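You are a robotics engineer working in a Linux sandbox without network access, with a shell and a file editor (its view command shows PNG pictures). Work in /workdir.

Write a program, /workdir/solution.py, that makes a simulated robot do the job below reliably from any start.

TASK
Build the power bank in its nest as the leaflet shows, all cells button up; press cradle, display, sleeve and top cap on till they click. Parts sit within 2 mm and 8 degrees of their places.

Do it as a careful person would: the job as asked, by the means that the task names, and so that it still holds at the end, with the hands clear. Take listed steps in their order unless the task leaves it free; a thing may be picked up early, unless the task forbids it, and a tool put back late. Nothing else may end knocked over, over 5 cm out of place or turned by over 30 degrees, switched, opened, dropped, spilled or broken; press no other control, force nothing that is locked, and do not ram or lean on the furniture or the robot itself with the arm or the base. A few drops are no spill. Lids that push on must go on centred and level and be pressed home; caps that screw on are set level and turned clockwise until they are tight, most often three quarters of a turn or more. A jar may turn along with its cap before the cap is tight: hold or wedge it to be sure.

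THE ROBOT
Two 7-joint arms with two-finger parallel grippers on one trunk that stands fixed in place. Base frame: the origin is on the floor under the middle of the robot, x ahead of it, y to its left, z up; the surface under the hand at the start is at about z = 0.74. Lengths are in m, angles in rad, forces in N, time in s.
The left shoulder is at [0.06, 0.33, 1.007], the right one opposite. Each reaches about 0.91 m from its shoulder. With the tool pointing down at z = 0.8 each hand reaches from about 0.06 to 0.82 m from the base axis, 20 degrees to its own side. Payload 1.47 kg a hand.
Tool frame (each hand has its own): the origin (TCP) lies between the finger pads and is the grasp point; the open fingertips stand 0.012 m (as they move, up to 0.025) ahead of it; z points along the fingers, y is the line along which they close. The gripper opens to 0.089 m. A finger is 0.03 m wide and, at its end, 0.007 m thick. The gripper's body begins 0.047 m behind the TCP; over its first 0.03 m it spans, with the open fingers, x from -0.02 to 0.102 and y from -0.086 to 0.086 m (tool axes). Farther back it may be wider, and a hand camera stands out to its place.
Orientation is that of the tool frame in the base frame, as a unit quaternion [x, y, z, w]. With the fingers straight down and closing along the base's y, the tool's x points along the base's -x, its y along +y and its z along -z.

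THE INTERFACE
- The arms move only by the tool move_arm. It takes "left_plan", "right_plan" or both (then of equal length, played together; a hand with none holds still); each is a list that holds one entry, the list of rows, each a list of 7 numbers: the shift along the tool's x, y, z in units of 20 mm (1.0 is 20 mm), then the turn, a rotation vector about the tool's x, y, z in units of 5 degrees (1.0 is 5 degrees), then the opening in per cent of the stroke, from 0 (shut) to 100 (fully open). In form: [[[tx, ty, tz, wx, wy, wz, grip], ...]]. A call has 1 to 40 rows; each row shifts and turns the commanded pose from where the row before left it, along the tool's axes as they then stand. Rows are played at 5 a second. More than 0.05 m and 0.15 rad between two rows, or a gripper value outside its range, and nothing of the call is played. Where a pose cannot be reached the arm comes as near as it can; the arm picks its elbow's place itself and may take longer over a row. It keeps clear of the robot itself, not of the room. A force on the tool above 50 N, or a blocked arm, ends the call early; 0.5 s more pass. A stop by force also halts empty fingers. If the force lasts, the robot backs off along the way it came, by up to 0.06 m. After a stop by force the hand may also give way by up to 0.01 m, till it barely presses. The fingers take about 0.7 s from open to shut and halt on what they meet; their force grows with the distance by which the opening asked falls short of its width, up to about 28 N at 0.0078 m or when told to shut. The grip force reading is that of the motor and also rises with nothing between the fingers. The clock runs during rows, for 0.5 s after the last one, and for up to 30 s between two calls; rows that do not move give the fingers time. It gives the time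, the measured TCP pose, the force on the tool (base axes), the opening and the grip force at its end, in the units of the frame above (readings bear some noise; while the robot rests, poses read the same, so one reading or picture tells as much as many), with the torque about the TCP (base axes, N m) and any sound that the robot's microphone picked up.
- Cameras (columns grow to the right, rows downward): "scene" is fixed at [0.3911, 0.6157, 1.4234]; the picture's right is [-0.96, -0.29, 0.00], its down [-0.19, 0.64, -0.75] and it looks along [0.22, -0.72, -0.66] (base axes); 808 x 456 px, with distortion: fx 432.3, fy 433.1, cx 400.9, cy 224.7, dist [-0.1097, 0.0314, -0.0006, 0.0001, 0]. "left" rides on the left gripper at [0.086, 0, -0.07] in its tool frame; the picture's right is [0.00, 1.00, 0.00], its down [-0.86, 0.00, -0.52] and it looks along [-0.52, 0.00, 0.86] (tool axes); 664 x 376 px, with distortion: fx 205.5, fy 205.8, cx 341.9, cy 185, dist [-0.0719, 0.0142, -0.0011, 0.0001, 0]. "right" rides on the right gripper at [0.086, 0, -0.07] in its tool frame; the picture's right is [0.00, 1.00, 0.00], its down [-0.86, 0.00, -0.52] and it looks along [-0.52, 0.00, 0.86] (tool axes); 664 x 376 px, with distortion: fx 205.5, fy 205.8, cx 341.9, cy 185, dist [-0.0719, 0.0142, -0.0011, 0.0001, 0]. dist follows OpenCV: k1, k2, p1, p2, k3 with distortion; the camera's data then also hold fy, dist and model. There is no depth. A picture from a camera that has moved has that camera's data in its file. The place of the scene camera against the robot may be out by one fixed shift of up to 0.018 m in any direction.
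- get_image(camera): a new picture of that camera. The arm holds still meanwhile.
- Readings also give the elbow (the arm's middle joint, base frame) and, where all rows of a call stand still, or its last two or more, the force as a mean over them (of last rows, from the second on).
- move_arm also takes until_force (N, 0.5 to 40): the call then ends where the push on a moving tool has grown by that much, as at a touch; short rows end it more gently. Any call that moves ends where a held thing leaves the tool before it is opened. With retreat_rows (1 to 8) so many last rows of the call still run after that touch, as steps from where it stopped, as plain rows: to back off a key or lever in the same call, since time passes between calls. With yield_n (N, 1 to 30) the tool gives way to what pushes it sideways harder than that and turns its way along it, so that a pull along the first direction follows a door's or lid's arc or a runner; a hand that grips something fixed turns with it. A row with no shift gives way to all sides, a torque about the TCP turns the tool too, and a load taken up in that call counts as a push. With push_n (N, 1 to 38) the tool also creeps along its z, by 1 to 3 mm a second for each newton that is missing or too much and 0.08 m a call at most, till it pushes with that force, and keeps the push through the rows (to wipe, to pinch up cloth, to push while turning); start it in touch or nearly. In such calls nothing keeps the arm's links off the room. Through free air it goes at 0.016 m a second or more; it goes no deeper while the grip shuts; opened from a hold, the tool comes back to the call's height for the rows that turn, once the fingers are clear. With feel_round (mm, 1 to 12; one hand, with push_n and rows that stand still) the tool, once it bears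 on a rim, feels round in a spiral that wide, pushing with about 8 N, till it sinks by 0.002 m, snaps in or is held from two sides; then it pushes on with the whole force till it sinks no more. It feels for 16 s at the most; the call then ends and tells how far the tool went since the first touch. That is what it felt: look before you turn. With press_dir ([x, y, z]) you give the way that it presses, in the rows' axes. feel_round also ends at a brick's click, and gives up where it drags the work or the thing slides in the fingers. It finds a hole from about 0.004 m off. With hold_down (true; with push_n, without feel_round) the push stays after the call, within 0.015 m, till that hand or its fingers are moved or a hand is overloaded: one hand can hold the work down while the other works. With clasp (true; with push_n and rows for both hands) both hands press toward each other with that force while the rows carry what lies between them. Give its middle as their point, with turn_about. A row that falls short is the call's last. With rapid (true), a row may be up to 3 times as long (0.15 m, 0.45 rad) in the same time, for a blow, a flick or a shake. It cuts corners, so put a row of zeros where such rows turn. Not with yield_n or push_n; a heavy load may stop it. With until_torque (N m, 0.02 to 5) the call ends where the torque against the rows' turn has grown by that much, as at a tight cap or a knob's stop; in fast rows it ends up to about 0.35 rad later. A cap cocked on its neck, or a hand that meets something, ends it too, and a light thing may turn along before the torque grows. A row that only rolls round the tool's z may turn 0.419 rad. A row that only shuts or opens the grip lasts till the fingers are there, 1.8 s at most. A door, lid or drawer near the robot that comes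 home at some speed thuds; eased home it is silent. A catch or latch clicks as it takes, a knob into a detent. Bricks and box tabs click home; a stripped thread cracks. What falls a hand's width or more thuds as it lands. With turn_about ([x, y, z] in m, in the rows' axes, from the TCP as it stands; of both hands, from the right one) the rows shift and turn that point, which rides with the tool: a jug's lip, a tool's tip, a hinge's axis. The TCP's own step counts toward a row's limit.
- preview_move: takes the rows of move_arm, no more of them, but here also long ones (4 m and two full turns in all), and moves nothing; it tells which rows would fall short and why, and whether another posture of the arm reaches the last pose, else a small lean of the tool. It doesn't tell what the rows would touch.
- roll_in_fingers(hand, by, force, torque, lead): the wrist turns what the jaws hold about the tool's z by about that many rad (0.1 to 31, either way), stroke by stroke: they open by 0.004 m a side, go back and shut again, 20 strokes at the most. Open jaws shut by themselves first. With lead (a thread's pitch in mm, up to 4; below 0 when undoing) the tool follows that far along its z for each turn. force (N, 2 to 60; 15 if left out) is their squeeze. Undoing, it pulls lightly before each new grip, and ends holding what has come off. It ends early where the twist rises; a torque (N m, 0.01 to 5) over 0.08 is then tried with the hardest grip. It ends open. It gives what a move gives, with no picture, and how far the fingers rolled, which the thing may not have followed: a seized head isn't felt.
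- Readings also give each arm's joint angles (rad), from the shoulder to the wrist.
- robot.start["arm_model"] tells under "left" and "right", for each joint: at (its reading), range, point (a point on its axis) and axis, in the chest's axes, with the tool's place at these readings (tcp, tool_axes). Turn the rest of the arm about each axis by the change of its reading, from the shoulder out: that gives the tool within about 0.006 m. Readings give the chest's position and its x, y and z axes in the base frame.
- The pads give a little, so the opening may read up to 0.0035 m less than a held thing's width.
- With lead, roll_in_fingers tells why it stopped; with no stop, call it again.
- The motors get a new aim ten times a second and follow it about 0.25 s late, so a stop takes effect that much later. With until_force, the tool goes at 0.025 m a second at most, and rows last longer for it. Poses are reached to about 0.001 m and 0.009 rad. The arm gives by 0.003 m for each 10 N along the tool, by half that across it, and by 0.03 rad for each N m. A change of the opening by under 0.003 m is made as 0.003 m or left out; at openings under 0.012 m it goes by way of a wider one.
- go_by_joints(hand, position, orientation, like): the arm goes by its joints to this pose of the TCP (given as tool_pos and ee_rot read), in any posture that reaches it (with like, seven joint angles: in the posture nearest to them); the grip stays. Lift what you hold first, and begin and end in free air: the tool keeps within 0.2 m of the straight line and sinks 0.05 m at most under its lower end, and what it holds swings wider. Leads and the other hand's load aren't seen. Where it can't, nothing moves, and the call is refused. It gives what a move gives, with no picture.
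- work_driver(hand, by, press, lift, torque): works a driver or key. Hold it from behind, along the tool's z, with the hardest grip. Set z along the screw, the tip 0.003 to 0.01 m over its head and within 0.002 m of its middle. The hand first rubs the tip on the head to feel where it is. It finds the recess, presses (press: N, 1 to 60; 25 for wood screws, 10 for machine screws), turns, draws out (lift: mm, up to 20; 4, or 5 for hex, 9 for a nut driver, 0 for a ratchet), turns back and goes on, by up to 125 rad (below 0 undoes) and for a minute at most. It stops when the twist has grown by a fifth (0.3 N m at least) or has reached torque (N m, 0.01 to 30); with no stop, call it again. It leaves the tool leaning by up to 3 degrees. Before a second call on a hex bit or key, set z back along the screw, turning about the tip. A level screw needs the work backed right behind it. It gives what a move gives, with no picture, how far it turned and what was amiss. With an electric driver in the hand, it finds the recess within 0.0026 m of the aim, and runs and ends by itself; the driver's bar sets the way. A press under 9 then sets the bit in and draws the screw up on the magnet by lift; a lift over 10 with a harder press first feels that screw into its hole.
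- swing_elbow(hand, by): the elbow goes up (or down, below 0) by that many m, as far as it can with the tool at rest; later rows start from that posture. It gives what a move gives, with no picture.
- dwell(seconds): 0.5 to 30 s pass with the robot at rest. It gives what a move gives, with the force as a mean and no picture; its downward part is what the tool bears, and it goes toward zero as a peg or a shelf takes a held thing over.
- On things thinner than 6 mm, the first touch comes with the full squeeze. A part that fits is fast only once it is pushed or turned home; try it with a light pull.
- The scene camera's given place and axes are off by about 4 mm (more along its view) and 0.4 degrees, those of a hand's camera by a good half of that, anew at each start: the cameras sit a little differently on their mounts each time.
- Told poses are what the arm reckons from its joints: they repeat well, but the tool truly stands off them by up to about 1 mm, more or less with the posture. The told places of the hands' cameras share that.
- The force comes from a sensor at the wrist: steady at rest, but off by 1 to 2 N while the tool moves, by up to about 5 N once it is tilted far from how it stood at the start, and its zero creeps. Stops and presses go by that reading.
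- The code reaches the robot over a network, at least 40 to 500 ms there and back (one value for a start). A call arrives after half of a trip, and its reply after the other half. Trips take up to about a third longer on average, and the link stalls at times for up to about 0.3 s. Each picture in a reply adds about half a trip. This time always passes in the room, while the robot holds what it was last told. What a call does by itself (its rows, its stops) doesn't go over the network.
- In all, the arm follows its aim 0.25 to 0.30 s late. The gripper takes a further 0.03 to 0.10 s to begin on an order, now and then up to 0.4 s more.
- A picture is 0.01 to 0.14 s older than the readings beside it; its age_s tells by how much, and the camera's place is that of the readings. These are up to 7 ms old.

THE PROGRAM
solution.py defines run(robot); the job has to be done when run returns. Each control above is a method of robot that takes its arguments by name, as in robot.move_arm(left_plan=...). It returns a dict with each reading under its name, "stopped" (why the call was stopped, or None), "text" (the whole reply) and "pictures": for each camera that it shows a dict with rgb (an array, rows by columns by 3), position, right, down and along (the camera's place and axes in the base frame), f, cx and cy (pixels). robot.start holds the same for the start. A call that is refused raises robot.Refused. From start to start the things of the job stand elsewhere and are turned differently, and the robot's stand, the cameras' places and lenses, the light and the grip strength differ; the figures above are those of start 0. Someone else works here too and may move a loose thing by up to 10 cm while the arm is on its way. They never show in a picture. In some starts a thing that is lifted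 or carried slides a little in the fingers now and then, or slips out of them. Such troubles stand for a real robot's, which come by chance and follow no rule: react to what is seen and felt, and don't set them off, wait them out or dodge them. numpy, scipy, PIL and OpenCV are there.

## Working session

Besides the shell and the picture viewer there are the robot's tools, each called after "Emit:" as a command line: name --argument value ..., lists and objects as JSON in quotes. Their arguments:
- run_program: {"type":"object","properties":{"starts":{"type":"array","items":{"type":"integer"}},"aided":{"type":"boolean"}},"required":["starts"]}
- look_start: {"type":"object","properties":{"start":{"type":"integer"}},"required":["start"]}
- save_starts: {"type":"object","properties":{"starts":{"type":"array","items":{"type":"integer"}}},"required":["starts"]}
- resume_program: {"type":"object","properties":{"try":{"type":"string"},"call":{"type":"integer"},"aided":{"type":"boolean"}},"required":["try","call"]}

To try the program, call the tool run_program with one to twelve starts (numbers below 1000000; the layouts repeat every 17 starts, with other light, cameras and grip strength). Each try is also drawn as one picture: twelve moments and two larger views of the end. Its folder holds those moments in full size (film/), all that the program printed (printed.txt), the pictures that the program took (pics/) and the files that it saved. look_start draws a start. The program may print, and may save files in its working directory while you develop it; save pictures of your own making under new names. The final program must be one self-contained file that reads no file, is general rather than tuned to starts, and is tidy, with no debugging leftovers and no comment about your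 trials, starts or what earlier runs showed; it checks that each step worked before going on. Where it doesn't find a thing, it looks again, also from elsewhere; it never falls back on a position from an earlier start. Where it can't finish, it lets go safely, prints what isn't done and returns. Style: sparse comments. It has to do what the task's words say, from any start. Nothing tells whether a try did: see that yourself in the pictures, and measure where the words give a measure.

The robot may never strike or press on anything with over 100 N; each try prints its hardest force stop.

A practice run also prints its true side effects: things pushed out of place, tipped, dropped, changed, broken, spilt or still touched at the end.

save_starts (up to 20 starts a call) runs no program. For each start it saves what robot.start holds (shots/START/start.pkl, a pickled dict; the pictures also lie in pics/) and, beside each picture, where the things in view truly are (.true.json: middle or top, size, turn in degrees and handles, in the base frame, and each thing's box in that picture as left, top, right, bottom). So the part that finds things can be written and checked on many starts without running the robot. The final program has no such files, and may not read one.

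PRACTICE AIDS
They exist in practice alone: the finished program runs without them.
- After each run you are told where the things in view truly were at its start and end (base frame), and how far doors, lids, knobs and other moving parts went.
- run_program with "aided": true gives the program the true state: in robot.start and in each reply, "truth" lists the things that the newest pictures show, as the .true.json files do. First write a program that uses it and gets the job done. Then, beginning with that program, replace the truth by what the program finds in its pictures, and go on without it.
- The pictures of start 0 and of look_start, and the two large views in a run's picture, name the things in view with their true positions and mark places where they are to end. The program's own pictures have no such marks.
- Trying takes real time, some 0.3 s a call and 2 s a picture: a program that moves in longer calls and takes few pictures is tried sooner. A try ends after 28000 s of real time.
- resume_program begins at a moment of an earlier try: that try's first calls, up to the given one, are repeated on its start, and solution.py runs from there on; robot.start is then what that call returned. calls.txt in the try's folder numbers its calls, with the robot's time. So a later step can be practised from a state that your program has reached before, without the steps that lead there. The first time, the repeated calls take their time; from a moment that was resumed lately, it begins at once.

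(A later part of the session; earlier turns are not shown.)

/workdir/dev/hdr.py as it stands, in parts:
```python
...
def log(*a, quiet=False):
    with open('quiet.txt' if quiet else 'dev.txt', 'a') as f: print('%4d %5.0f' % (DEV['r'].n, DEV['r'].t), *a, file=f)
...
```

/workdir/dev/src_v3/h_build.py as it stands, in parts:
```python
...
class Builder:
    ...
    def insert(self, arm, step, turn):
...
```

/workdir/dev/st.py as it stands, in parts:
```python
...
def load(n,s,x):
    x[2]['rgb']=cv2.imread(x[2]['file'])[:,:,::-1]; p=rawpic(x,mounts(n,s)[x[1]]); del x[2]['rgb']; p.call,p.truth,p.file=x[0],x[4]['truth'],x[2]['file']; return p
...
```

```bash
cd /workdir; cat src/b_mesh.py src/c_parts.py src/d_vision.py
```

```text
# ---------------------------------------------------------------- shapes
# A face is (four corners in mm, anticlockwise from outside, name of its shade).

def flat(x0, x1, y0, y1, z, shade):
    (x0, x1), (y0, y1) = sorted((x0, x1)), sorted((y0, y1))
    return [([(x0, y0, z), (x1, y0, z), (x1, y1, z), (x0, y1, z)], shade)]


def walls(outline, z0, z1, shade, facets=4):
    faces = []
    for a, b in zip(outline, outline[1:] + outline[:1]):
        facing = int(np.round(np.arctan2(b[1] - a[1], b[0] - a[0]) / (2 * np.pi) * facets + 1e-3)) % facets
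        faces.append(([(*a, z0), (*b, z0), (*b, z1), (*a, z1)], f'{shade}:{facing}'))
    return faces


def lid(outline, z, shade):
    n = len(outline)
    return [([(*outline[k], z) for k in (i, i + 1, n - 2 - i, n - 1 - i)], shade) for i in range(n // 2 - 1)]


def band(outer, z0, inner, z1, shade):
    return [([(*outer[i - 1], z0), (*outer[i], z0), (*inner[i], z1), (*inner[i - 1], z1)], shade)
            for i in range(len(outer))]


def oblong(x, y, half_x, half_y):
    return [(x - half_x, y - half_y), (x + half_x, y - half_y), (x + half_x, y + half_y), (x - half_x, y + half_y)]


def bevelled(x0, x1, half, cut):
    near = [(x0, cut - half), (x0 + cut, -half), (x1 - cut, -half), (x1, cut - half)]
    return near + [(x, -y) for x, y in near[::-1]]


def circle(x, y, radius, n=16):
    radius = radius * (1 + (np.pi / n) ** 2 / 3)
    return [(x + radius * np.cos(a), y + radius * np.sin(a)) for a in np.arange(n) * 2 * np.pi / n]


def prism(outline, z0, z1, shade, side=None, facets=4):
    return (lid(outline, z1, shade) + walls(outline, z0, z1, side or shade, facets)
            + lid(outline[::-1], z0, (side or shade) + ':under'))


def block(x0, x1, y0, y1, z0, z1, shade, side=None):
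    return prism(oblong((x0 + x1) / 2, (y0 + y1) / 2, abs(x1 - x0) / 2, abs(y1 - y0) / 2), z0, z1, shade, side)


def pierced(half_x, half_y, holes, z, shade):
    """A level face with oblong holes (x, y, half_x, half_y)."""
    cuts = sorted({-half_x, half_x, *(round(h[0] + s * h[2], 3) for h in holes for s in (-1, 1))})
    faces = []
    for x0, x1 in zip(cuts, cuts[1:]):
        ends = sorted([-half_y, half_y] + [h[1] + s * h[3] for h in holes for s in (-1, 1)
                                           if abs((x0 + x1) / 2 - h[0]) < h[2]])
        for y0, y1 in zip(ends[::2], ends[1::2]):
            faces += flat(x0, x1, y0, y1, z, shade)
    return faces


def grille(half_x, half_y, holes, z0, z1, shade, inner, side=None, x=0.0):
    faces = pierced(half_x, half_y, holes, z1, shade)
    faces += [(corners[::-1], name) for corners, name in pierced(half_x, half_y, holes, z0, shade + ':under')]
    faces += walls(oblong(0, 0, half_x, half_y), z0, z1, side or shade)
    for hole in holes:
        faces += walls(oblong(*hole)[::-1], z0, z1, inner)
    return moved(faces, x=x)


def moved(faces, x=0.0, y=0.0, z=0.0):
    return [(np.add(corners, (x, y, z)), shade) for corners, shade in faces]


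class Shape:
    def __init__(self, faces):
        self.faces = faces
        self.shades = sorted({shade for _, shade in faces})
        self.quads = np.array([corners for corners, _ in faces], float) * MM
        self.group = np.array([self.shades.index(shade) for _, shade in faces])
        self.low, self.high = self.quads.min((0, 1)), self.quads.max((0, 1))
        self.middle = (self.low + self.high) / 2
        self.corners = np.array(list(itertools.product(*zip(self.low, self.high))))


# ---------------------------------------------------------------- the parts, in mm

PITCH = 20.4
SITES = [((i - 1.5) * PITCH, (j - 0.5) * PITCH) for i in range(4) for j in range(2)]
CORNERS = list(itertools.product((-1, 1), repeat=2))


def base_faces():
    faces = prism(oblong(0, 0, 43.8, 23.5), 3.5, 9.8, 'base')
    for x in (-PITCH, PITCH):
        faces += prism(circle(x, 0, 1.5, 8), 9.8, 12.5, 'pin', facets=1)
    return faces


def nest_faces():
    faces = prism(oblong(0, 0, 61.6, 41.7), 0, 3.5, 'nest') + base_faces()
    for i, j in CORNERS:
        faces += block(i * 44.2, i * 49.9, j * 9.8, j * 29.6, 3.5, 8.3, 'stop')
        faces += block(i * 30.3, i * 44.2, j * 23.9, j * 29.6, 3.5, 8.3, 'stop')
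    return faces


def rack_faces():
    tube = grille(14.8, 14.8, [(0, 0, 10, 10)], 0, 20.1, 'rack', 'well')
    return [face for i in range(4) for j in range(2) for face in moved(tube, (i - 1.5) * 41.5, (j - 0.5) * 45.5)]


def plate_faces():
    faces = prism(oblong(0, 0, 39.5, 19.2), 0, 1.55, 'plate')
    for x, y in SITES:
        faces += prism(circle(x, y, 4.37), 1.55, 3.5, 'pad', facets=1)
    for x in (-PITCH, PITCH):
        faces += lid(circle(x, 0, 1.7, 10), 1.57, 'eye')
    return faces


def cradle_faces():
    return grille(41.45, 21.1, [(x, y, 9.56, 9.56) for x, y in SITES], 0, 28, 'cradle', 'pocket')


def cell_faces():
    side, end = circle(0, 0, 9, 20), circle(0, 0, 8.4, 20)
    return (lid(end[::-1], 0, 'foot') + band(end, 0, side, 0.5, 'wrap') + band(side, 0.5, side, 63.7, 'wrap')
            + band(side, 63.7, end, 64.2, 'shoulder') + lid(end, 64.2, 'shoulder')
            + lid(circle(0, 0, 7.1, 20), 64.22, 'ring') + prism(circle(0, 0, 3.6, 12), 64.2, 65.3, 'pole', facets=1))


def spacer_faces():
    faces = grille(41.3, 20.9, [(x, y, 9.7, 9.7) for x, y in SITES], 0, 8, 'rib', 'bay', 'spacer')
    faces += grille(41.3, 20.9, [(0, y, 39.8, 5.7) for y in (-PITCH / 2, PITCH / 2)], 8, 10.4, 'spacer', 'spacer')
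    for i, j in CORNERS:
        faces += block(i * 39.3, i * 41.3, j * 12, j * 20.9, 10.4, 19.7, 'spacer')
        faces += block(i * 32.5, i * 39.3, j * 18.75, j * 20.9, 10.4, 19.7, 'spacer')
        faces += block(i * 33.5, i * 39.3, j * 16.1, j * 18.75, 10.4, 16.7, 'ledge')
    return faces


def bar_faces():
    return prism(oblong(0, 0, 39, 4.95), 0, 1.15, 'bar') + prism(oblong(0, 0, 6.9, 1.1), 1.15, 7.6, 'bar')


def board_faces():
    faces = prism(oblong(0, 0, 38.7, 18.35), 0, 1.6, 'border') + lid(oblong(0, 0, 38.2, 17.85), 1.62, 'board')
    for y in (-8, 8):
        faces += prism(oblong(-26, y, 7.05, 3.35), 1.6, 11.8, 'port') + lid(oblong(-26, y, 6.55, 2.85), 11.82, 'mouth')
    for x, half_x, half_y in ((6, 12.35, 7.3), (28.9, 4.87, 4.87)):
        faces += grille(half_x + 1.15, half_y + 1.15, [(0, 0, half_x, half_y)], 1.6, 4.1, 'socket', 'socket', x=x)
    return faces


def display_faces():
    faces = prism(oblong(0, 0, 12, 6.9), 0, 9.5, 'screen', 'case')
    for i, j in CORNERS:
        faces += band(circle(i * 3.5, j * 2, 2.75, 10), 9.52, circle(i * 3.5, j * 2, 1.4, 10), 9.52, 'digit')
    return faces


def button_faces():
    return prism(circle(0, 0, 4.25), 0, 10.1, 'button', facets=1)


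def sleeve_faces():
    return grille(43.65, 23.2, [(0, 0, 42.15, 21.7)], 0, 82, 'rim', 'lining', 'sleeve')


def cap_faces():
    holes = [(-26.2, -7.85, 6.5, 2.8), (-26.2, 7.85, 6.5, 2.8), (6.2, 0, 9.9, 4.75), (29.2, 0, 3.6, 3.6)]
    outline, hole = oblong(0, 0, 43.55, 23.3), circle(29.2, 0, 3.6)
    faces = grille(43.55, 23.3, holes, 11.3, 12.95, 'cap', 'window') + walls(outline, 4, 11.3, 'cap')
    faces += band(circle(29.2, 0, 5.4), 12.95, hole, 12.95, 'cap') + walls(hole[::-1], 11.3, 12.95, 'window')
    faces += grille(41.95, 21.7, [(0, 0, 40.75, 20.5)], 0, 11.3, 'lip', 'lip')
    faces += band(oblong(0, 0, 41.95, 21.7), 4, outline, 4, 'lip') + lid(oblong(-26.2, 0, 6.5, 2.2), 12.97, 'print')
    for i, hole in enumerate(holes):
        faces += lid(oblong(*hole), 11.3, f'view{i}')
    return faces


def finger_faces(opening):
    tip, y = tip_ahead(opening) / MM - 0.9, opening / 2 / MM
    layers = ((bevelled(tip - 37.7, tip - 0.3, 14.7, 1.7), 0, 1.5), (bevelled(tip - 38, tip, 16.1, 1.7), 1.5, 6.9),
              (bevelled(tip - 48, tip - 7.8, 7.8, 3), 6.9, 14))
    return [(np.roll(corners, -1, 1), shade) for side in (-1, 1) for outline, y0, y1 in layers
            for corners, shade in prism(outline, *sorted((side * (y + y0), side * (y + y1))), 'finger')]


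def linkage_faces(opening):
    tip, y = tip_ahead(opening) / MM, opening / 2 / MM
    link = [(y + 4, tip - 38), (y + 1, tip - 46), (13, -76), (50, -76), (y + 42, tip - 64), (y + 17, tip - 38)]
    return block(-22, 22, -48, 48, -90, -47, 'body') + [
        (np.roll(corners, 1, 1), shade) for side in (-1, 1)
        for corners, shade in prism([(side * a, b) for a, b in link[::side]], -15, 15.5, 'link')]


def leaflet_faces():
    return [(apply(spin('y', 28), corners), shade) for corners, shade in block(0, 2, -225, 225, 0, 300, 'page')]


UPRIGHT, FLIPPED = [np.eye(4)], [spin('x', 180)]
ON_SIDE, ON_END = [spin('x', 90), spin('x', -90)], [spin('y', 90), spin('y', -90)]
TUMBLES = (UPRIGHT, ON_SIDE, FLIPPED, ON_END)


class Kind:
    """A sort of thing. `tone` covers `share` of it from above, its outline is sharpest `level` mm up, `period` is
    the turn that leaves it looking the same, `good` the score that tells it from others and `contrast` the least
    step in colour round its outline."""

    def __init__(self, name, faces, tone='', share=1, level=0, period=180, good=1, contrast=1, rests=(UPRIGHT,), count=1):
        self.name, self.shape, self.tone, self.share, self.level = name, Shape(faces), tone, share, level * MM
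        self.period, self.good, self.contrast, self.rests, self.count = period, good, contrast, rests, count
        self.size = self.shape.high - self.shape.low

    def turned(self, T, turn):
        return T @ pose(self.shape.middle) @ turn @ pose(-self.shape.middle)


BASE, LEAFLET = Kind('base', base_faces()), Kind('leaflet', leaflet_faces())
NEST = Kind('nest', nest_faces(), 'grey', 0.9, 3.5, 180, 0.6)
RACK = Kind('rack', rack_faces(), 'pink', 0.4, 20, 180, 0.6)
PLATE = Kind('contact plate', plate_faces(), 'pale', 0.7, 7, 180, 0.55, 25)
CRADLE = Kind('cradle', cradle_faces(), 'black', 0.75, 28, 180, 0.5, 5, (UPRIGHT, ON_SIDE[:1], ON_END[:1]))
CELL = Kind('cell', cell_faces(), 'teal', 0.9, 9, 0, 0.36, 9, count=8)
SPACER = Kind('spacer', spacer_faces(), 'pale', 0.5, 10, 180, 0.6, 20, TUMBLES)
BAR = Kind('contact bar', bar_faces(), 'warm', 0.8, 7, 180, 0.55, 30, count=2)
BOARD = Kind('charging board', board_faces(), 'blue', 0.7, 7, 360, 0.4, 25)
DISPLAY = Kind('display', display_faces(), 'grey', 0.8, 10, 180, 0.35, 24, TUMBLES)
BUTTON = Kind('button', button_faces(), 'red', 0.6, 8, 0, 0.5, 35, (UPRIGHT, ON_SIDE[:1]))
SLEEVE = Kind('sleeve', sleeve_faces(), 'grey', 0.9, 82, 180, 0.5, 7, (ON_SIDE[:1], UPRIGHT, ON_END[:1]))
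CAP = Kind('top cap', cap_faces(), 'dark', 0.8, 13, 360, 0.45, 20, TUMBLES[:3])
STANDS = {kind: Kind('stand', prism(oblong(0, 0, *kind.size[:2] / MM * 0.35), -STAND / MM, 0, 'stand'))
          for kind in (PLATE, BAR, BOARD)}
LOOK_ALIKES = {CELL: FLIPPED, SPACER: FLIPPED, BOARD: [spin('z', 180)], SLEEVE: [spin('y', 90)],
               CAP: [spin(axis, 180) for axis in 'xyz']}
KINDS = (NEST, RACK, CELL, BOARD, BAR, BUTTON, SPACER, PLATE, CRADLE, SLEEVE, CAP, DISPLAY)


# ---------------------------------------------------------------- matching shapes to pictures

GAMMA = 2.2
FINE = 3  # rendered samples along a pixel's side
VIVID = (2 * np.eye(3) - 1 / 3).astype(np.float32)  # hue counts twice as much as brightness


def blur(image, sigma):
    return cv2.GaussianBlur(image, (0, 0), sigma).reshape(image.shape)


def grow(mask, pixels):
    return cv2.dilate(mask.astype(np.uint8), cv2.getStructuringElement(cv2.MORPH_ELLIPSE, (2 * pixels + 1,) * 2)) > 0


def rasterize(quads, focal, cx, cy, width, height):
    """Index of the nearest quad (or -1) and its inverse depth per pixel; quads are in the camera's frame."""
    normal = np.cross(quads[:, 2] - quads[:, 0], quads[:, 3] - quads[:, 1])
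    offset = (normal * quads[:, 0]).sum(1)
    shown = np.flatnonzero((offset < -1e-13) & (quads[:, :, 2].min(1) > 0.01))
    quads, plane = quads[shown], normal[shown] / offset[shown, None]
    u = quads[..., 0] / quads[..., 2] * focal + cx
    v = quads[..., 1] / quads[..., 2] * focal + cy
    top = np.ceil(v.min(1)).clip(0, height).astype(int)
    count = np.ceil(v.max(1)).clip(0, height).astype(int) - top
    face = np.repeat(np.arange(len(shown)), count)
    row = np.arange(count.sum()) + np.repeat(top - np.cumsum(count) + count, count)
    u0, v0, u1, v1 = u[face], v[face], np.roll(u, 1, 1)[face], np.roll(v, 1, 1)[face]
    cut = (v0 <= row[:, None]) != (v1 <= row[:, None])
    x = u0 + (row[:, None] - v0) * (u1 - u0) / np.where(cut, v1 - v0, 1)
    left = np.ceil(np.where(cut, x, np.inf).min(1).clip(0, width)).astype(int)
    length = (np.ceil(np.where(cut, x, -np.inf).max(1).clip(0, width)).astype(int) - left).clip(0)
    plane = plane[face] * 2.0 ** 30
    slope = (plane[:, 0] / focal).astype(np.int64) << 16
    first = (plane[:, 0] * (left - cx) / focal + plane[:, 1] * (row - cy) / focal + plane[:, 2]).astype(np.int64)
    start = np.cumsum(length) - length
    run = np.arange(length.sum())
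    keys = np.repeat((first << 16) + shown[face] + 1 - slope * start, length) + np.repeat(slope, length) * run
    nearest = np.zeros(width * height, np.int64)
    np.maximum.at(nearest, run + np.repeat(row * width + left - start, length), keys)
    nearest = nearest.reshape(height, width)
    return (nearest & 0xFFFF).astype(np.int32) - 1, nearest.astype(np.float32) * 2.0 ** -46


class Picture:
    """A hand camera's picture; `frame` is the camera's pose and `hand` the gripper's faces in the room."""

    def __init__(self, data, tool, mount, opening):
        self.light = 255 * (np.asarray(data['rgb'], np.float32) / 255) ** GAMMA
        self.focal = np.array([data['f'], data.get('fy', data['f'])])
        self.centre = np.array([data['cx'], data['cy']]) - 0.5
        self.dist = data.get('dist', np.zeros(5))
        self.tool, self.frame, self.opening = tool, tool @ mount, opening
        self.hand = apply(tool, Shape(finger_faces(opening) + linkage_faces(opening)).quads)

    def pixels(self, rays):
        depth = np.maximum(rays[..., 2], 1e-6)
        x, y = rays[..., 0] / depth, rays[..., 1] / depth
        k1, k2, p1, p2, k3 = self.dist
        r2 = np.minimum(x * x + y * y, 20)
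        gain = 1 + r2 * (k1 + r2 * (k2 + r2 * k3))
        bent = np.stack([x * gain + 2 * p1 * x * y + p2 * (r2 + 2 * x * x),
                         y * gain + 2 * p2 * x * y + p1 * (r2 + 2 * y * y)], -1)
        return np.where(r2[..., None] < 20, bent * self.focal + self.centre, -9).astype(np.float32)

    def sample(self, rays, image):
        """Colours along these rays of the camera's frame, and which of them lie in the picture."""
        pixels = self.pixels(rays)
        inside = cv2.remap(np.ones(image.shape[:2], np.uint8), pixels, None, cv2.INTER_NEAREST) > 0
        return cv2.remap(image, pixels, None, cv2.INTER_CUBIC, borderMode=cv2.BORDER_REPLICATE), inside


class Window:
    """An undistorted cut-out of a picture around a shape."""

    def __init__(self, picture, shape, T, zoom=1.0, margin=10, cover=None):
        corners = apply(inv(picture.frame) @ T, shape.corners)
        ahead = unit(corners.mean(0))
        across = unit(np.cross([0.12, 1, 0], ahead))
        self.turn = pose(R=np.array([across, np.cross(ahead, across), ahead]).T)
        self.picture = picture
        self.focal = picture.focal[0] * zoom / max(ahead[2], 0.6)
        corners = corners @ self.turn[:3, :3]
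        spots = (corners[:, :2] / np.maximum(corners[:, 2:], 0.01)).clip(-1.2, 1.2) * self.focal
        self.cx, self.cy = margin - spots.min(0)
        self.width, self.height = (np.ptp(spots, axis=0) + 2 * margin + 1).astype(int)
        x, y = np.meshgrid(np.arange(self.width) - self.cx, np.arange(self.height) - self.cy)
        rays = np.dstack([x, y, np.full(x.shape, self.focal)]) @ self.turn[:3, :3].T
        source = picture.light if zoom >= 1 else blur(picture.light, 0.55 * np.sqrt(zoom ** -2 - 1))
        self.image, self.valid = picture.sample(rays, source)
        self.view = inv(picture.frame @ self.turn)
        self.cover = self.draw(picture.hand if cover is None else np.concatenate([picture.hand, cover]), 1)[1]

    def draw(self, quads, fine):
        return rasterize(apply(self.view, quads), self.focal * fine, (self.cx + 0.5) * fine - 0.5,
                         (self.cy + 0.5) * fine - 0.5, self.width * fine, self.height * fine)

    def render(self, shape, T):
        """Shade of each fine sample (the last is the background), its inverse depth, and the pixels in plain view."""
        index, near = self.draw(apply(T, shape.quads), FINE)
        body = near[FINE // 2::FINE, FINE // 2::FINE]
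        body = np.where(body > 0, body, cv2.dilate(np.ascontiguousarray(body), np.ones((13, 13))))
        hidden = self.cover > body * (1 + 1.5 * MM * body)
        return np.r_[shape.group, len(shape.shades)].astype(np.int32)[index], near, self.valid & ~grow(hidden, 2)

    def coverage(self, shade, n):
        cell = (np.arange(self.height * FINE) // FINE)[:, None] * self.width + np.arange(self.width * FINE) // FINE
        share = np.bincount((cell * n + shade).ravel(), minlength=self.width * self.height * n)
        return share.reshape(self.height, self.width, n).astype(np.float32) / FINE ** 2

    def sensitivity(self, shade, near, paint, M):
        """Change of the rendered colours with each of the six motions of the shape at M."""
        size = self.width * self.height
        change = np.zeros((6, 3, size), np.float32)
        for axis, (dy, dx) in enumerate(((0, 1), (1, 0))):
            y, x = np.nonzero(shade[:shade.shape[0] - dy, :shade.shape[1] - dx] != shade[dy:, dx:])
            keep = np.maximum(shade[y, x], shade[y + dy, x + dx]) < len(paint)
            y, x = y[keep], x[keep]
            row, column = y // FINE, x // FINE
            jump = (paint[shade[y, x], row, column] - paint[shade[y + dy, x + dx], row, column]) / FINE
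            close = np.maximum(near[y, x], near[y + dy, x + dx])
            ray = np.c_[(x / FINE - self.cx) / self.focal, (y / FINE - self.cy) / self.focal, np.ones(len(x))]
            pull = (np.eye(3)[axis] - np.outer(ray[:, axis], UP)) * (self.focal * close)[:, None] @ M[:3, :3]
            flow = np.c_[pull, np.cross(apply(inv(M), ray / close[:, None]), pull)]
            for i, c in itertools.product(range(6), range(3)):
                change[i, c] += np.bincount(row * self.width + column, flow[:, i] * jump[:, c], size)
        return np.ascontiguousarray(change.reshape(18, self.height, self.width).transpose(1, 2, 0))

    def compare(self, shape, T, sheen=True):
        """Paints the shape at T in the colours that suit best; tells how well that fits and how to move it."""
        n = len(shape.shades)
        shade, near, clear = self.render(shape, T)
        share = self.coverage(shade, n + 1)
        body = share[..., n] < 0.5
        used = clear & grow(body, 5)
        area = share[clear][:, :n].sum(0)
        if (body & clear).sum() < 10:
            return None
        image = self.image @ VIVID
        present = np.flatnonzero(share[..., :n].any((0, 1)))
        soft = blur(np.ascontiguousarray(share[..., np.r_[present, n]]), 0.6)
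        paint = np.zeros((n + 1, self.height, self.width, 3), np.float32)
        around = (clear & ~grow(body, 2)).astype(np.float32)[..., None] + 1e-4
        paint[n] = blur(image * around, 2.0) / blur(around, 2.0)
        goal = image - soft[..., -1:] * paint[n]
        for k in np.flatnonzero(area[present] > 150) if sheen else ():
            inside = clear & ~grow(share[..., present[k]] < 0.99, 1)
            if inside.sum() > 60:
                gate = inside.astype(np.float32)[..., None]
                paint[present[k]] = blur((image - image[inside].mean(0)) * gate, 4.0) / (blur(gate, 4.0) + 0.02)
                goal -= soft[..., k:k + 1] * paint[present[k]]
        gate = used.astype(np.float32)[..., None]
        balance = 0.85 * blur(gate, 0.6) / (blur(gate, 2.5) + 1e-4)
        gain = ((blur(self.image.mean(2), 1.5)[used, None].clip(0) + 1.5) / 255) ** (1 / GAMMA - 1) / GAMMA

        def edges(layers):
            layers = layers * gate
            return (blur(layers, 0.6) - balance * blur(layers, 2.5))[used] * gain

        basis, goal = edges(soft[..., :-1]), edges(goal)
        weight, misfit = np.ones((len(goal), 1), np.float32), np.zeros(used.shape, np.float32)
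        for _ in range(2):
            gram = basis.T @ (basis * weight) + 0.002 * np.eye(len(present))
            tints = np.linalg.solve(gram, basis.T @ (goal * weight) + 0.002 * image[body & clear].mean(0))
            residual = goal - basis @ tints.astype(np.float32)
            misfit[used] = (residual ** 2).sum(1)
            local = blur(misfit, 2.0)[used]
            weight = (1 / (1 + local / (6 * np.median(local) + 18)))[:, None].astype(np.float32)
        paint[present] += tints[:, None, None].astype(np.float32)
        change = edges(blur(self.sensitivity(shade, near, paint, self.view @ T), 0.6)).reshape(-1, 6, 3)
        gram = basis.T @ (basis * weight) + 0.002 * np.eye(len(present))
        hessian, gradient = np.zeros((6, 6)), np.zeros(6)
        for c in range(3):
            part = change[..., c] - basis @ np.linalg.solve(gram, basis.T @ (change[..., c] * weight))
            hessian += part.T @ (part * weight)
            gradient += (part * weight).T @ residual[:, c]
        variance = 100 * ((weight * residual ** 2).sum() / weight.sum() + 1)
        colours = np.zeros((n, 3))
        colours[present] = 255 * ((tints @ inv(VIVID)).clip(0) / 255) ** (1 / GAMMA)
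        plain = (edges(image - image[used].mean(0)) ** 2).sum(1)
        rim = (clear & body & grow(~body, 1))[used]
        inner = (clear & ~grow(~body, 1)).astype(np.float32)[..., None] + 1e-4
        step = np.linalg.norm((blur(image * inner, 1.2) / blur(inner, 1.2) - paint[n])[used] * gain, axis=1)
        return dict(outline=step[rim], colours=colours, area=area, hessian=hessian / variance, gradient=gradient / variance,
                    left=np.sqrt(misfit[used] + 4).sum(), whole=np.sqrt(plain + 4).sum())


class Match:
    """A shape's pose in some pictures, with the share of their edges that it explains."""

    def __init__(self, shape, T, results):
        self.shape, self.T, self.results = shape, T, results
        self.score = 1 - sum(r['left'] for r in results) / sum(r['whole'] for r in results) if results else 0.0
        self.contrast = np.percentile(np.concatenate([[0]] + [r['outline'] for r in results]), 20)
        # Only a cell's button end is grey.
        self.score -= 0.08 * (self.greyness('ring', 1) < 0.7 or self.greyness('foot', 0) > 0.7)

    def colour(self, shade):
        picked = np.array([name == shade for name in self.shape.shades])
        area = sum(r['area'][picked].sum() for r in self.results)
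        return sum(r['area'][picked] @ r['colours'][picked] for r in self.results) / area if area > 60 else None

    def greyness(self, shade, unseen):
        colour = self.colour(shade)
        return unseen if colour is None else colour.min() / (colour.max() + 1)


def best_of(matches):
    return max(matches, key=lambda match: match.score)


def fit(shape, T, pictures, leeway, zooms=(0.5, 1.0), cover=None, rounds=8, pivot=None):
    """Moves the shape from T until it matches the pictures. The leeway is in mm and degrees along the pivot's axes,
    or else along the room's axes at the shape's middle."""
    M = inv(pose(apply(T, shape.middle)) if pivot is None else pivot) @ T
    lever = np.block([[M[:3, :3], np.cross(M[:3, 3], M[:3, :3].T).T], [np.zeros((3, 3)), M[:3, :3]]])
    lever /= (np.maximum(leeway, 1e-3) * UNITS)[:, None]
    stiffness, start, results = lever.T @ lever, T, []
    reach = norm(shape.high - shape.low) / 2
    for zoom in zooms:
        windows = [Window(picture, shape, T, zoom, cover=cover) for picture in pictures]
        before = np.zeros(6)
        for _ in range(rounds):
            results = [r for r in (window.compare(shape, T, zoom >= 1) for window in windows) if r]
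            if not results:
                break
            away = inv(start) @ T
            hessian = sum(r['hessian'] for r in results) + stiffness
            step = np.linalg.solve(hessian, sum(r['gradient'] for r in results)
                                   - stiffness @ np.r_[away[:3, 3], rotvec(away)])
            same_way = step @ hessian @ before > 0.5 * np.sqrt((step @ hessian @ step) * (before @ hessian @ before))
            T, before = T @ twist(step * (1.8 if same_way else 1.0)), step
            if norm(step[:3]) + reach * norm(step[3:]) < 0.04 * MM / zoom ** 3:
                break
    return Match(shape, T, results)
```

```bash
cd /workdir; cat dev/exp3.py; cat /tmp/t1.py; cat dev/sub.py dev/tr.py dev/st.py dev/lg.sh; ls runs | tail -30
```

```text
_build = Builder.build
def lay_down(self):
    rests = [spin('x', 90) @ spin('z', yaw) for yaw in (90, 270)]
    for rest in rests:
        places = self.free_places(rest)
        while places and (grasp := self.best(places)):
            if Planner(self.bench, self.arms, self.thing, grasp.goal).stand_up():
                return grasp
            places = [T for T in places if norm(rotvec(inv(T) @ grasp.goal)) > 0.8]
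Planner.lay_down = lay_down
def build(self):
    arm = self.arms[1]; step = STEPS[16]
    sl, = self.bench.all(SLEEVE)
    arm.aim, arm.jaws = arm.T.copy(), 0.038
    self.parked = {self.arms[0]}
    sl.T = self.seat(step); z0 = arm.T[2, 3]
    arm.move(jaws=0.050)
    arm.move(raised(arm.aim, -0.056), stride=0.003, until_force=3)
    log('deep', (z0 - arm.T[2, 3]) / MM, arm.force, arm.opening, (sl.top[2] - arm.T[2, 3]) / MM)
    arm.look()
    arm.move(raised(arm.aim, 0.012)); arm.move(jaws=0.038)
    log('closed', arm.opening, arm.force)
    for _ in range(2):
        arm.push(41, sl.top[2] - 0.052); log('after', arm.opening, (sl.top[2] - arm.T[2, 3]) / MM)
    arm.look()
    arm.move(jaws=0.051); arm.move(raised(arm.aim, z0 - arm.aim[2, 3]), stride=0.01); arm.move(jaws=0.038)
    arm.load, arm.held, arm.width = sl, inv(arm.T) @ sl.T, arm.opening
    for _ in range(3):
        arm.move(raised(arm.aim, 0.03), stride=0.005, until_force=3); log('pull', arm.force, arm.stopped)
    arm.held = SLEEVE.turned(arm.held, spin('y', 180))
    self.put_aside()
    _build(self)
Builder.build = build
import sys; sys.path.insert(0,'/workdir/dev')
from tr import *
def shows(B,thing,p,tones_):
    v=View(p,[]); p.light=v.colours
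    W=Window(p,thing.kind.shape,thing.T,cover=quads_of([t for t in B.bench.things if t is not thing])); shade,near,clear=W.render(thing.kind.shape,thing.T)
    w=clear&~grow(near[1::3,1::3]==0,1); seen=tones(W.image)
    return [round(float((seen[t]*w).sum()/(w.sum()+1e-9)),2) for t in tones_]+[int(w.sum())]
for s in map(int,sys.argv[1:]):
    out=[]
    for c,l in lines(17,s,'track (spacer|charging)')[:15]:
        try: B,t,p,arm=scene(17,s,c)
        except Exception as e: out.append('%d err'%c); continue
        k=SPACER if 'track spacer' in l else BOARD
        sup,=[x for x in B.stack if x.kind is k]
        out.append('%d%s %s|%s'%(c,k.name[0],re.search(r'(0\.\d+) \[',l)[1][1:],' '.join(str(x).lstrip('0') for x in shows(B,sup,p,('pale','grey') if k is SPACER else ('blue',))[:-1])))
    print(s,'; '.join(out))
def sub(f,a,b,n=1):
    f='/workdir/'+f if '/' in f else __import__('glob').glob('/workdir/src/'+f+'_*.py')[0]
    s=open(f).read(); assert a in s,(f,a); open(f,'w').write(s.replace(a,b,n))
def between(f,a,b,new):
    f='/workdir/'+f if '/' in f else __import__('glob').glob('/workdir/src/'+f+'_*.py')[0]
    s=open(f).read(); i=s.index(a); j=s.index(b,i) if b else len(s); open(f,'w').write(s[:i]+new+s[j:])
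import sys; sys.path.insert(0,'/workdir/dev')
from st import *
def states(n,s): return sorted(int(re.findall(r'state(\d+)',f)[0]) for f in glob.glob(rundir(n,s)+'/state*.pkl'))
@functools.cache
def robs(n,s): return rawobs(rundir(n,s))
def scene(n,s,c,last=True):
    """builder as it was at the observation of call c, the observed thing, the picture"""
    i=max(k for k in states(n,s) if k<c); B=state(n,s,i); x=next(x for x in allshots(n,s) if x[0]==c); arm=next(a for a in arms if a.hand==x[1])
    x[2]['rgb']=cv2.imread(x[2]['file'])[:,:,::-1]; p=rawpic((x[0],x[1],x[2],pose(arm.bias)@x[3],x[4]),arm.mount); del x[2]['rgb']; p.call,p.truth,p.file=c,x[4]['truth'],x[2]['file']
    os_=[o for o in robs(n,s) if o['call']==c]; o=os_[0]; others=list(o['others']); thing=None
    for t in B.bench.things:
        if thing is None and t.kind.name==o['kind'] and (not others or others[0][0]!=t.kind.name or t not in B.stack and norm(others[0][1]-t.T)>.004): thing=t; t.T=o['T']
        else: t.T=others.pop(0)[1]
    return B,thing,p,arm
def lines(n,s,pat):
    return [(int(l.split()[0]),l) for l in open(rundir(n,s)+'/dev.txt') if re.search(pat,l)]
def whole(things,T):
    return Shape([(c,t.kind.name+sh) for t in things for c,(_,sh) in zip(apply(inv(T)@t.T,t.kind.shape.quads)/MM,t.kind.shape.faces)])
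import sys; sys.path.insert(0,'/workdir/dev')
from slips import *
class A:
    def __init__(s,h): s.hand=h; s.side=1 if h=='left' else -1; s.chain=Chain(pickle.load(open('/workdir/shots/0/start.pkl','rb')),h); s.load=None
arms=[A('left'),A('right')]
def state(n,s,i):
    d=pickle.load(open(rundir(n,s)+'/state%d.pkl'%i,'rb')); b=Bench.__new__(Bench); vars(b).update(d['bench']); b.leaflet=Thing(LEAFLET,b.leaflet)
    def thing(x):
        t=Thing(KN[x['kind']],x['T']); vars(t).update(dict(x,kind=t.kind)); return t
    b.things,b.decoys=[thing(x) for x in b.things],[thing(x) for x in b.decoys]
    b.stands=[Thing(STANDS[KN[x[0]]],x[1]) for x in b.stands if isinstance(x,tuple)]
    B=Builder.__new__(Builder); B.arms,B.bench,B.stack,B.parked=arms,b,[b.things[k] for k in d['stack']],set(); B.nest,=b.all(NEST)
    for a,x in zip(arms,d['arms']): vars(a).update({k:v for k,v in x.items() if k!='chain'})
    return B
def desc(t): return '%s %s yaw %.0f tilt %.0f'%(t.kind.name,(t.middle/MM).round(1),yaw_of(t.T),tilt_of(t.T))
@functools.cache
def allshots(n,s):
    d=rundir(n,s); L=read(d); fs=sorted(glob.glob(d+'/pics/*.png'),key=lambda f:int(os.path.basename(f).split('_')[0]))
    k=sum(1 for x in L if x[1]=='get_image'); fs=fs[len(fs)-k:]; out=[]; last=L[0][3]
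    for c,name,kw,r in L:
        if name!='get_image': last=r
        else:
            h=kw['camera']; p=dict(r['pictures'][h],file=fs[len(out)]); out.append((c,h,p,toolof(last,h),dict(last,truth=r.get('truth',[]))))
    return out
@functools.cache
def mounts(n,s):
    M={}
    for l in open(rundir(n,s)+'/quiet.txt'):
        if 'calibrate' in l: M[l.split()[3]]=twist(np.array(l[l.index('[')+1:l.index(']')].split(),float)*UNITS)@CAMERA
    return M
def load(n,s,x):
    x[2]['rgb']=cv2.imread(x[2]['file'])[:,:,::-1]; p=rawpic(x,mounts(n,s)[x[1]]); del x[2]['rgb']; p.call,p.truth,p.file=x[0],x[4]['truth'],x[2]['file']; return p
def picat(n,s,c): return load(n,s,next(x for x in allshots(n,s) if x[0]==c))
def surveys(n,s):
    """lists of the calls of the first-round surveys"""
    c=[x[0] for x in allshots(n,s) if any(norm((x[3][0,3]-a,abs(x[3][1,3])-b))<.012 for a,b,_ in OUTLOOKS[0]) and x[3][2,3]>.91]
    return [c[i:i+8] for i in range(0,len(c)-7,8)]
def truthof(ps):
    out=[]
    for p in ps:
        out+=[t for t in p.truth if not any(u['name']==t['name'] and norm(np.subtract(u['centre'],t['centre']))<.008 for u in out)]
    return out
#!/bin/bash
# lg.sh run start
cat /workdir/runs/$(printf %03d $((10#$1)))_start$2/dev.txt | sed -E 's/^ *([0-9]+) +[0-9]+ /\1 /; s/the force on the tool changed by as much as was asked//; s/; the commanded pose[^[]*//; s/stopped in row//; s/\[ +/[/g; s/ +\]/]/g' | tr -s ' ' | cut -c1-${W:-150}
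015_start10
015_start11
015_start2
015_start3
015_start4
015_start5
015_start6
015_start7
015_start8
015_start9
016_start11
016_start4
016_start6
017_start0
017_start10
017_start12
017_start13
017_start14
017_start15
017_start16
017_start2
017_start3
017_start4
017_start5
017_start8
018_start15
019_start15
020_start15
021_start10
022_start10
```

```bash
cd /workdir; W=130 dev/lg.sh 20 15 | head -90; echo; W=130 dev/lg.sh 17 12 | tail -50
```

```text
353 deep 43.49999999999998 [-0.2 -0.4 1.7] 0.05 41.05387484170886
356 closed 0.0467 [1.8 0.3 1.3]
357 push [569.6 63.4 23.25] 0.6 [0.6 -1.2 6.2] 0 
358 push [569.9 63.5 23.05] 0.6 [-0.6 -1.9 10.6] 0 
359 push [569.7 63.4 22.85] 0.4 [0.6 -0.5 15.1] 0 
360 push [569.8 63.4 22.85] 0.4 [-0.3 -1. 20.] 0 
361 push [569.6 63.3 21.35] 0.6 [1.4 0.5 22.] 0 
362 push [569.4 63.2 19.15] 0.6 [2.4 0.8 22.4] 0 
363 push [569.4 63.1 14.75] 0.4 [2.4 1.6 23.] 0 
364 push [569.2 62.5 11.65] 0.3 [3.8 2.3 23.1] 0 
365 push [569.2 62.5 11.65] 0.3 [-0.2 -0.6 30.2] 0 
366 push [569.3 62.5 11.55] 0.4 [-1. -1. 35.] 0 
367 push [569.3 62.5 11.55] 0.3 [-0.3 -1.2 39.8] 0 
368 push [569.3 62.5 11.45] 0.3 [-0.8 -1.1 44.6] 0 
369 after 0.0467 40.253874841708836
370 push [568.9 62.4 11.65] 0.3 [1.5 0.2 5.] 0 
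371 push [569.1 62.4 11.65] 0.4 [-0.5 -1.5 11.3] 0 
372 push [569.1 62.5 11.55] 0.4 [0. -1.3 15.5] 0 
373 push [569. 62.5 11.55] 0.3 [-0.4 -1.2 20.4] 0 
374 push [569.1 62.5 11.55] 0.4 [0.2 -0.3 24.5] 0 
375 push [569. 62.5 11.55] 0.3 [0. -0.2 29.4] 0 
376 push [569.1 62.5 11.45] 0.4 [-1.5 -0.8 34.6] 0 
377 push [569. 62.5 11.45] 0.3 [-0.4 -1.2 39.1] 0 
378 push [569. 62.5 11.45] 0.4 [0.8 -0.1 43.] 0 
379 after 0.0467 40.35387484170882
384 pull [1.1 0.2 0.6] 2 (right hand): 
385 pull [1.2 0.2 0.7] 2 (right hand): 
386 pull [0.9 -0.3 0.4] 2 (right hand): 
390 in hand sleeve [0.47 0.47 0.47] [-0.78 -0.53 -0.14 0.3 0.23 0.15]
392 set down [0.29 -0.21 -0.24] [-0.3 -0.5 0.8]
393 == STEP 16 sleeve cpu 2
393 grasp right STAGE 18.1 [-14.94 0. -10.54] 45 47
398 sight sleeve 0.75 [0.02 -0.69 0.27 -0. 0. -0.47] [556.56 -218.78 786.38] 180.0 2
400 last look 0.66 [-0.6 -0.03 -0.12 -0.06 0.12 0.05]
402 gripped 46.7 [-0.01 -0.36 0.15] [-0.3 -1. 1.1]
406 in hand sleeve [0.67 0.66 0.66] [0.03 0.37 -0.27 -0.04 0.08 -0.03]
408 set down [-0.04 -0.33 0.38] [-0.7 -0.5 0.7]
409 == STEP 16 sleeve cpu 7
409 grasp left STAGE 19.4 [41.33 0. 78.07] 45 47
416 sight sleeve 0.67 [-0.07 0.13 -0.18 -0.48 0. 0.] [564.43 -72.29 789.23] 90.0 2
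418 last look 0.69 [-0.12 -0.95 0.31 -0.58 0.1 0.75]
421 gripped 46.7 [0.33 -0.16 0.51] [-0.6 0.1 0.2]
425 in hand sleeve [0.56 0.56 0.56] [-0.5 -0.3 -0.06 -0.3 0.42 -0.23]
427 set down [-0.08 0.01 0.03] [-1. -0.3 0.3]
428 == STEP 16 sleeve cpu 10
428 grasp left direct 0.7 [-0. 0. 85.05] 0 47
432 sight sleeve 0.56 [0.82 -0.39 -0.15 0. 0. -0.18] [646.83 211.25 786.5] 0.0 1
434 last look 0.65 [0.1 0.45 0.01 0.18 0.08 0.03]
436 gripped 46.7 [0.49 -0.35 -0.3] [-0.9 -0.2 -0.1]
440 in hand sleeve [0.57 0.57 0.57] [-0.32 -0.03 0.15 0.02 0.44 0.05]
440 track spacer 0.45 [-0.39 -1.16 0. -0.38] [-0.18 -0.92 -0.42]
442 in hand sleeve [0.59 0.58 0.59] [-0.11 -0.01 0.07 -0.4 0.08 -0.04]
443 lower [0.54 0.27 1.29] [-0.6 -0.8 0.6]
444 push [568.87 64.87 3.99] 0.4 [-0.9 -0.4 5.5] 0 
445 push [568.87 64.87 3.69] 0.5 [-1.3 -0.7 10.6] 0 
446 >>> heard: snap
446 push [568.97 64.57 2.79] 0.3 [0.3 -1.5 13.4] 1 
448 == STEP 17 top cap cpu 11
448 grasp left direct 1.4 [-0. 0. 29.05] 0 47
453 sight top cap 0.6 [0.68 0.14 1.41 0.01 -1. -0.19] [460.04 -117.16 753.55] 1.0 2
455 last look 0.5 [2.15 0.55 -0.01 0.04 0.89 -0.29]
457 gripped 46.7 [-0.49 0.51 -0.39] [-0.9 -0.4 0.3]
461 in hand top cap [0.58 0.62 0.62] SLID [-0.85 -0.02 1.45 0.12 0.35 -0.02]
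461 track sleeve 0.5 [1.4 1.22 0. 0.17] [1.23 0.29 -0.25]
463 in hand top cap [0.55 0.56 0.56] [-0.27 -0.02 0.05 -0. 0.12 -0.01]
464 lower [0.46 -0.3 4.12] [-1. 0.2 0.6]
465 FEEL [-2.54 1.3 2.72] [0.7 0.3 1.4] : it sank and bears again, or is held from
466 push [567.47 64.47 5.22] 1.2 [1.9 0.1 3.8] 0 
467 push [567.87 64.47 4.82] 1.0 [1.3 0.8 9.] 0 
468 push [568.17 64.27 4.32] 1.2 [2.1 1.1 13.6] 0 
469 >>> heard: snap
469 push [568.67 64.87 3.52] 0.9 [1.4 1.4 16.7] 1 
473 END cpu 13

350 lower [0.81 0.09 1.25] [-0.3 0.2 1.2]
351 push [570.86 8.89 3.95] 0.1 [0.2 0.3 5.2] 0 
352 >>> heard: snap
352 push [570.46 8.99 2.75] 0.1 [-0.7 0.3 9.2] 1 
354 == STEP 15 button cpu 51
354 grasp left direct 1.5 [5.66 -5.66 28.31] 0 9
357 sight button 0.81 [-0.11 -0.18 -0. -0. -0. 0.] [648.84 71.25 751.28] 0.0 1
359 last look 0.64 [0.1 -0.31 -0.01 -0.03 -0.02 -0.]
361 gripped 8.9 [-0.09 0.11 0.21] [-0.3 -0.1 0.6]
365 in hand button [0.73 0.72 0.77] [-0.11 0.01 -0.01 -0.05 0.04 -0.]
365 track charging board 0.38 [0.01 -0.15 0.02 0.07] [-0.22 0.56 -0.]
367 in hand button [0.58 0.57 0.63] SLIDSLID [-0.05 -0.01 -0.8 -0.04 3.88 0.06]
368 lower [0.5 -0.54 0.56] [-0.4 -0.1 1.2]
370 track charging board 0.42 [-0.13 0.48 0.01 0.1] [-0.35 1.04 0.1]
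370 inspect button 0.69 [0.04 -0.1 -0.41 0.19 -0.66 0.]
370 == STEP 16 sleeve cpu 54
370 grasp right STAGE 43.1 [-42.9 8.34 95.99] 45 2
377 sight sleeve 0.73 [1.51 -0.08 -0.23 -0. -0.56 0.] [370.93 -22.78 763.35] 90.0 2
379 last look 0.75 [-0.42 -0.61 0.46 -0.54 0.43 -0.74]
384 gripped 1.7 [-0.22 -0.06 0.73] [-0.8 0.8 0.2]
388 in hand sleeve [0.56 0.57 0.56] [-0.03 -0.49 -0.53 0.29 0.44 0.85]
390 set down [-0.64 0.16 0.4] [1.1 -0.5 2.2]
391 == STEP 16 sleeve cpu 56
391 grasp right direct 0.9 [-0. 0. 85.05] 0 47
394 sight sleeve 0.7 [0.78 -0.61 -0.21 -0. -0. 0.74] [556.3 -270.55 787.03] 0.0 1
396 last look 0.55 [0.47 -0.35 -0.14 -0.09 -0.39 0.08]
399 gripped 46.9 [-0.14 0.14 0.09] [0.7 0.2 0.4]
403 in hand sleeve [0.54 0.55 0.54] [-0.22 -0. 0.23 0.36 0.29 0.03]
403 track spacer 0.5 [0.06 -0.37 0. -0.19] [-0.15 -0.34 -0.28]
405 in hand sleeve [0.63 0.63 0.63] [-0.08 -0.01 0.02 0.03 0.08 -0.04]
406 lower [0.92 -0.27 1.05] [0.5 0. 0.7]
407 push [570.3 15.2 3.85] 0.4 [0.4 -0.8 5.5] 0 
408 push [570.1 15.1 3.75] 0.6 [1.1 0. 9.9] 0 
409 push [570.1 15.2 3.65] 0.5 [0.1 -0.3 14.7] 0 
410 >>> heard: snap
410 push [570.3 14.8 2.75] 0.5 [-0.1 -0.9 17.9] 1 
412 == STEP 17 top cap cpu 57
412 grasp right direct 1.8 [-0. 0. 29.05] 0 47
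417 sight top cap 0.66 [0.09 0.12 0.22 0.17 -0.36 -0.09] [443.29 -184.01 752.94] 0.4 2
419 last look 0.63 [0.02 0.36 -0.32 0.13 -0.64 0.01]
424 gripped 46.9 [0.36 -0.08 0.61] [0.7 -0.1 0.3]
428 in hand top cap [0.62 0.63 0.63] [-0.14 0.12 -0.06 -0.36 0.64 0.35]
428 track sleeve 0.49 [0.89 0.64 0.02 -0.05] [0.74 0.3 -0.33]
430 in hand top cap [0.61 0.63 0.63] [-0.19 -0.13 0.3 0.49 -0.16 -0.19]
431 lower [0.03 0.54 1.88] [0.6 0.2 0.9]
432 push [570.2 13.6 4.58] 0.5 [0.3 0.4 6.2] 0 
433 push [570.1 13.3 4.48] 0.5 [0.6 -0.2 10.] 0 
434 >>> heard: snap
434 push [570.2 13.7 3.68] 0.4 [2.3 1.6 12.8] 1 
438 END cpu 59
```

```bash
cd /workdir; grep -h "REFUSED" runs/0*/dev.txt | cut -c1-330 | head -5; python3 - <<'E'
import sys; sys.path.insert(0,'dev')
import pickle,glob,re,collections
def read(d):
    L=[]
    with open(d+'/log.pkl','rb') as f:
        while True:
            try: L.append(pickle.load(f))
            except EOFError: return L
C=collections.Counter(); ex={}
for d in glob.glob('runs/01[57]_*'):
    for c,name,kw,r in read(d):
        s=r.get('stopped')
        if s: k=name+':'+re.sub(r'[\d.]+|left hand|right hand','#',s); C[k]+=1; ex[k]=(d,c,s)
        if name=='get_image' and 'heard' in r.get('text',''): C['heard in image']+=1
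        if name=='get_image': gi=r
for k,v in C.most_common(): print(v,k[:330])
print(gi.keys(), gi['text'][:300])
E
grep -h "inspect contact bar" runs/017*/dev.txt | sed -E 's/.*\[ *//; s/\]//' | awk '{printf "%s ", $3}'; echo; grep -h "inspect contact plate" runs/01[57]*/dev.txt | sed -E 's/.*\[ *//; s/\]//' | awk '{printf "%s ", $3}'; echo; grep -h TOUCH runs/01[57]*/dev.txt | head -20
```

```text
   1     2    >>> REFUSED move_arm 100.112613 is not a number from 0 to 100
   2     5    >>> REFUSED move_arm 100.112613 is not a number from 0 to 100
   2     5    >>> REFUSED move_arm 100.112613 is not a number from 0 to 100
 350   625    >>> REFUSED go_by_joints it found no way there; nothing moved
 337   532    >>> REFUSED go_by_joints it found no way there; nothing moved
302 move_arm:stopped in row # (#): the force on the tool changed by as much as was asked; the commanded pose now lies on the row's line, as far along as the tool got
32 move_arm:stopped in row # (#): it sank and bears again, or is held from two sides; the commanded pose is now the measured one
11 move_arm:stopped in row # (#): the held thing left the tool; the commanded pose is now the measured one
5 move_arm:stopped in row # (#): the force on the tool passed its limit at # N (the readings are from after the stop); the commanded pose is now the measured one
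4 go_by_joints:stopped (#): the held thing left the tool; the commanded pose is now the measured one
3 move_arm:stopped in row # (#): the arm was blocked; the commanded pose is now the measured one
dict_keys(['stopped', 'text', 'taken', 'truth', 'pictures']) taken
0.07 0.29 0.3 0.4 0.44 0.11 0.39 0.11 0.24 0.03 -0.56 0.35 0.15 -0.09 0.53 0.09 0.63 0.26 0.17 0.23 0.41 0.31 
-0.06 -0.36 -0.63 0.89 0.07 0.29 0.05 -0.04 0.17 -0.26 0.14 0.4 0.41 -0.03 0.37 -0.13 -0.13 0.28 
 381   689 TOUCH [-0.19  0.45 -0.1 ] [-1.3  0.2  0.8]
 175   288 TOUCH [ 0.62 -0.13 -1.66] [0.2 0.2 0.3]
 478   872 TOUCH [-0.23  0.56 -4.59] [ 0.1  0.6 -0.6]
 379   617 TOUCH [-0.28 -0.46  0.58] [-0.7 -0.4  1.3]
 416   754 TOUCH [-0.71 -0.17  0.22] [0.6 0.3 0.4]
 714  1486 TOUCH [0.52 1.   0.33] [1.1 0.3 0.4]
 427   850 TOUCH [ 0.24 -0.15  0.29] [-0.2  0.2  0.9]
 493   966 TOUCH [-0.67  0.11  0.39] [-0.2  0.5  0.5]
 561  1084 TOUCH [-2.92  1.78  0.19] [0.4 0.9 0.8]
 696  1348 TOUCH [-0.07  0.24  0.19] [0.  0.4 1.2]
 771  1495 TOUCH [0.65 0.8  0.39] [0.4 0.3 0.8]
```

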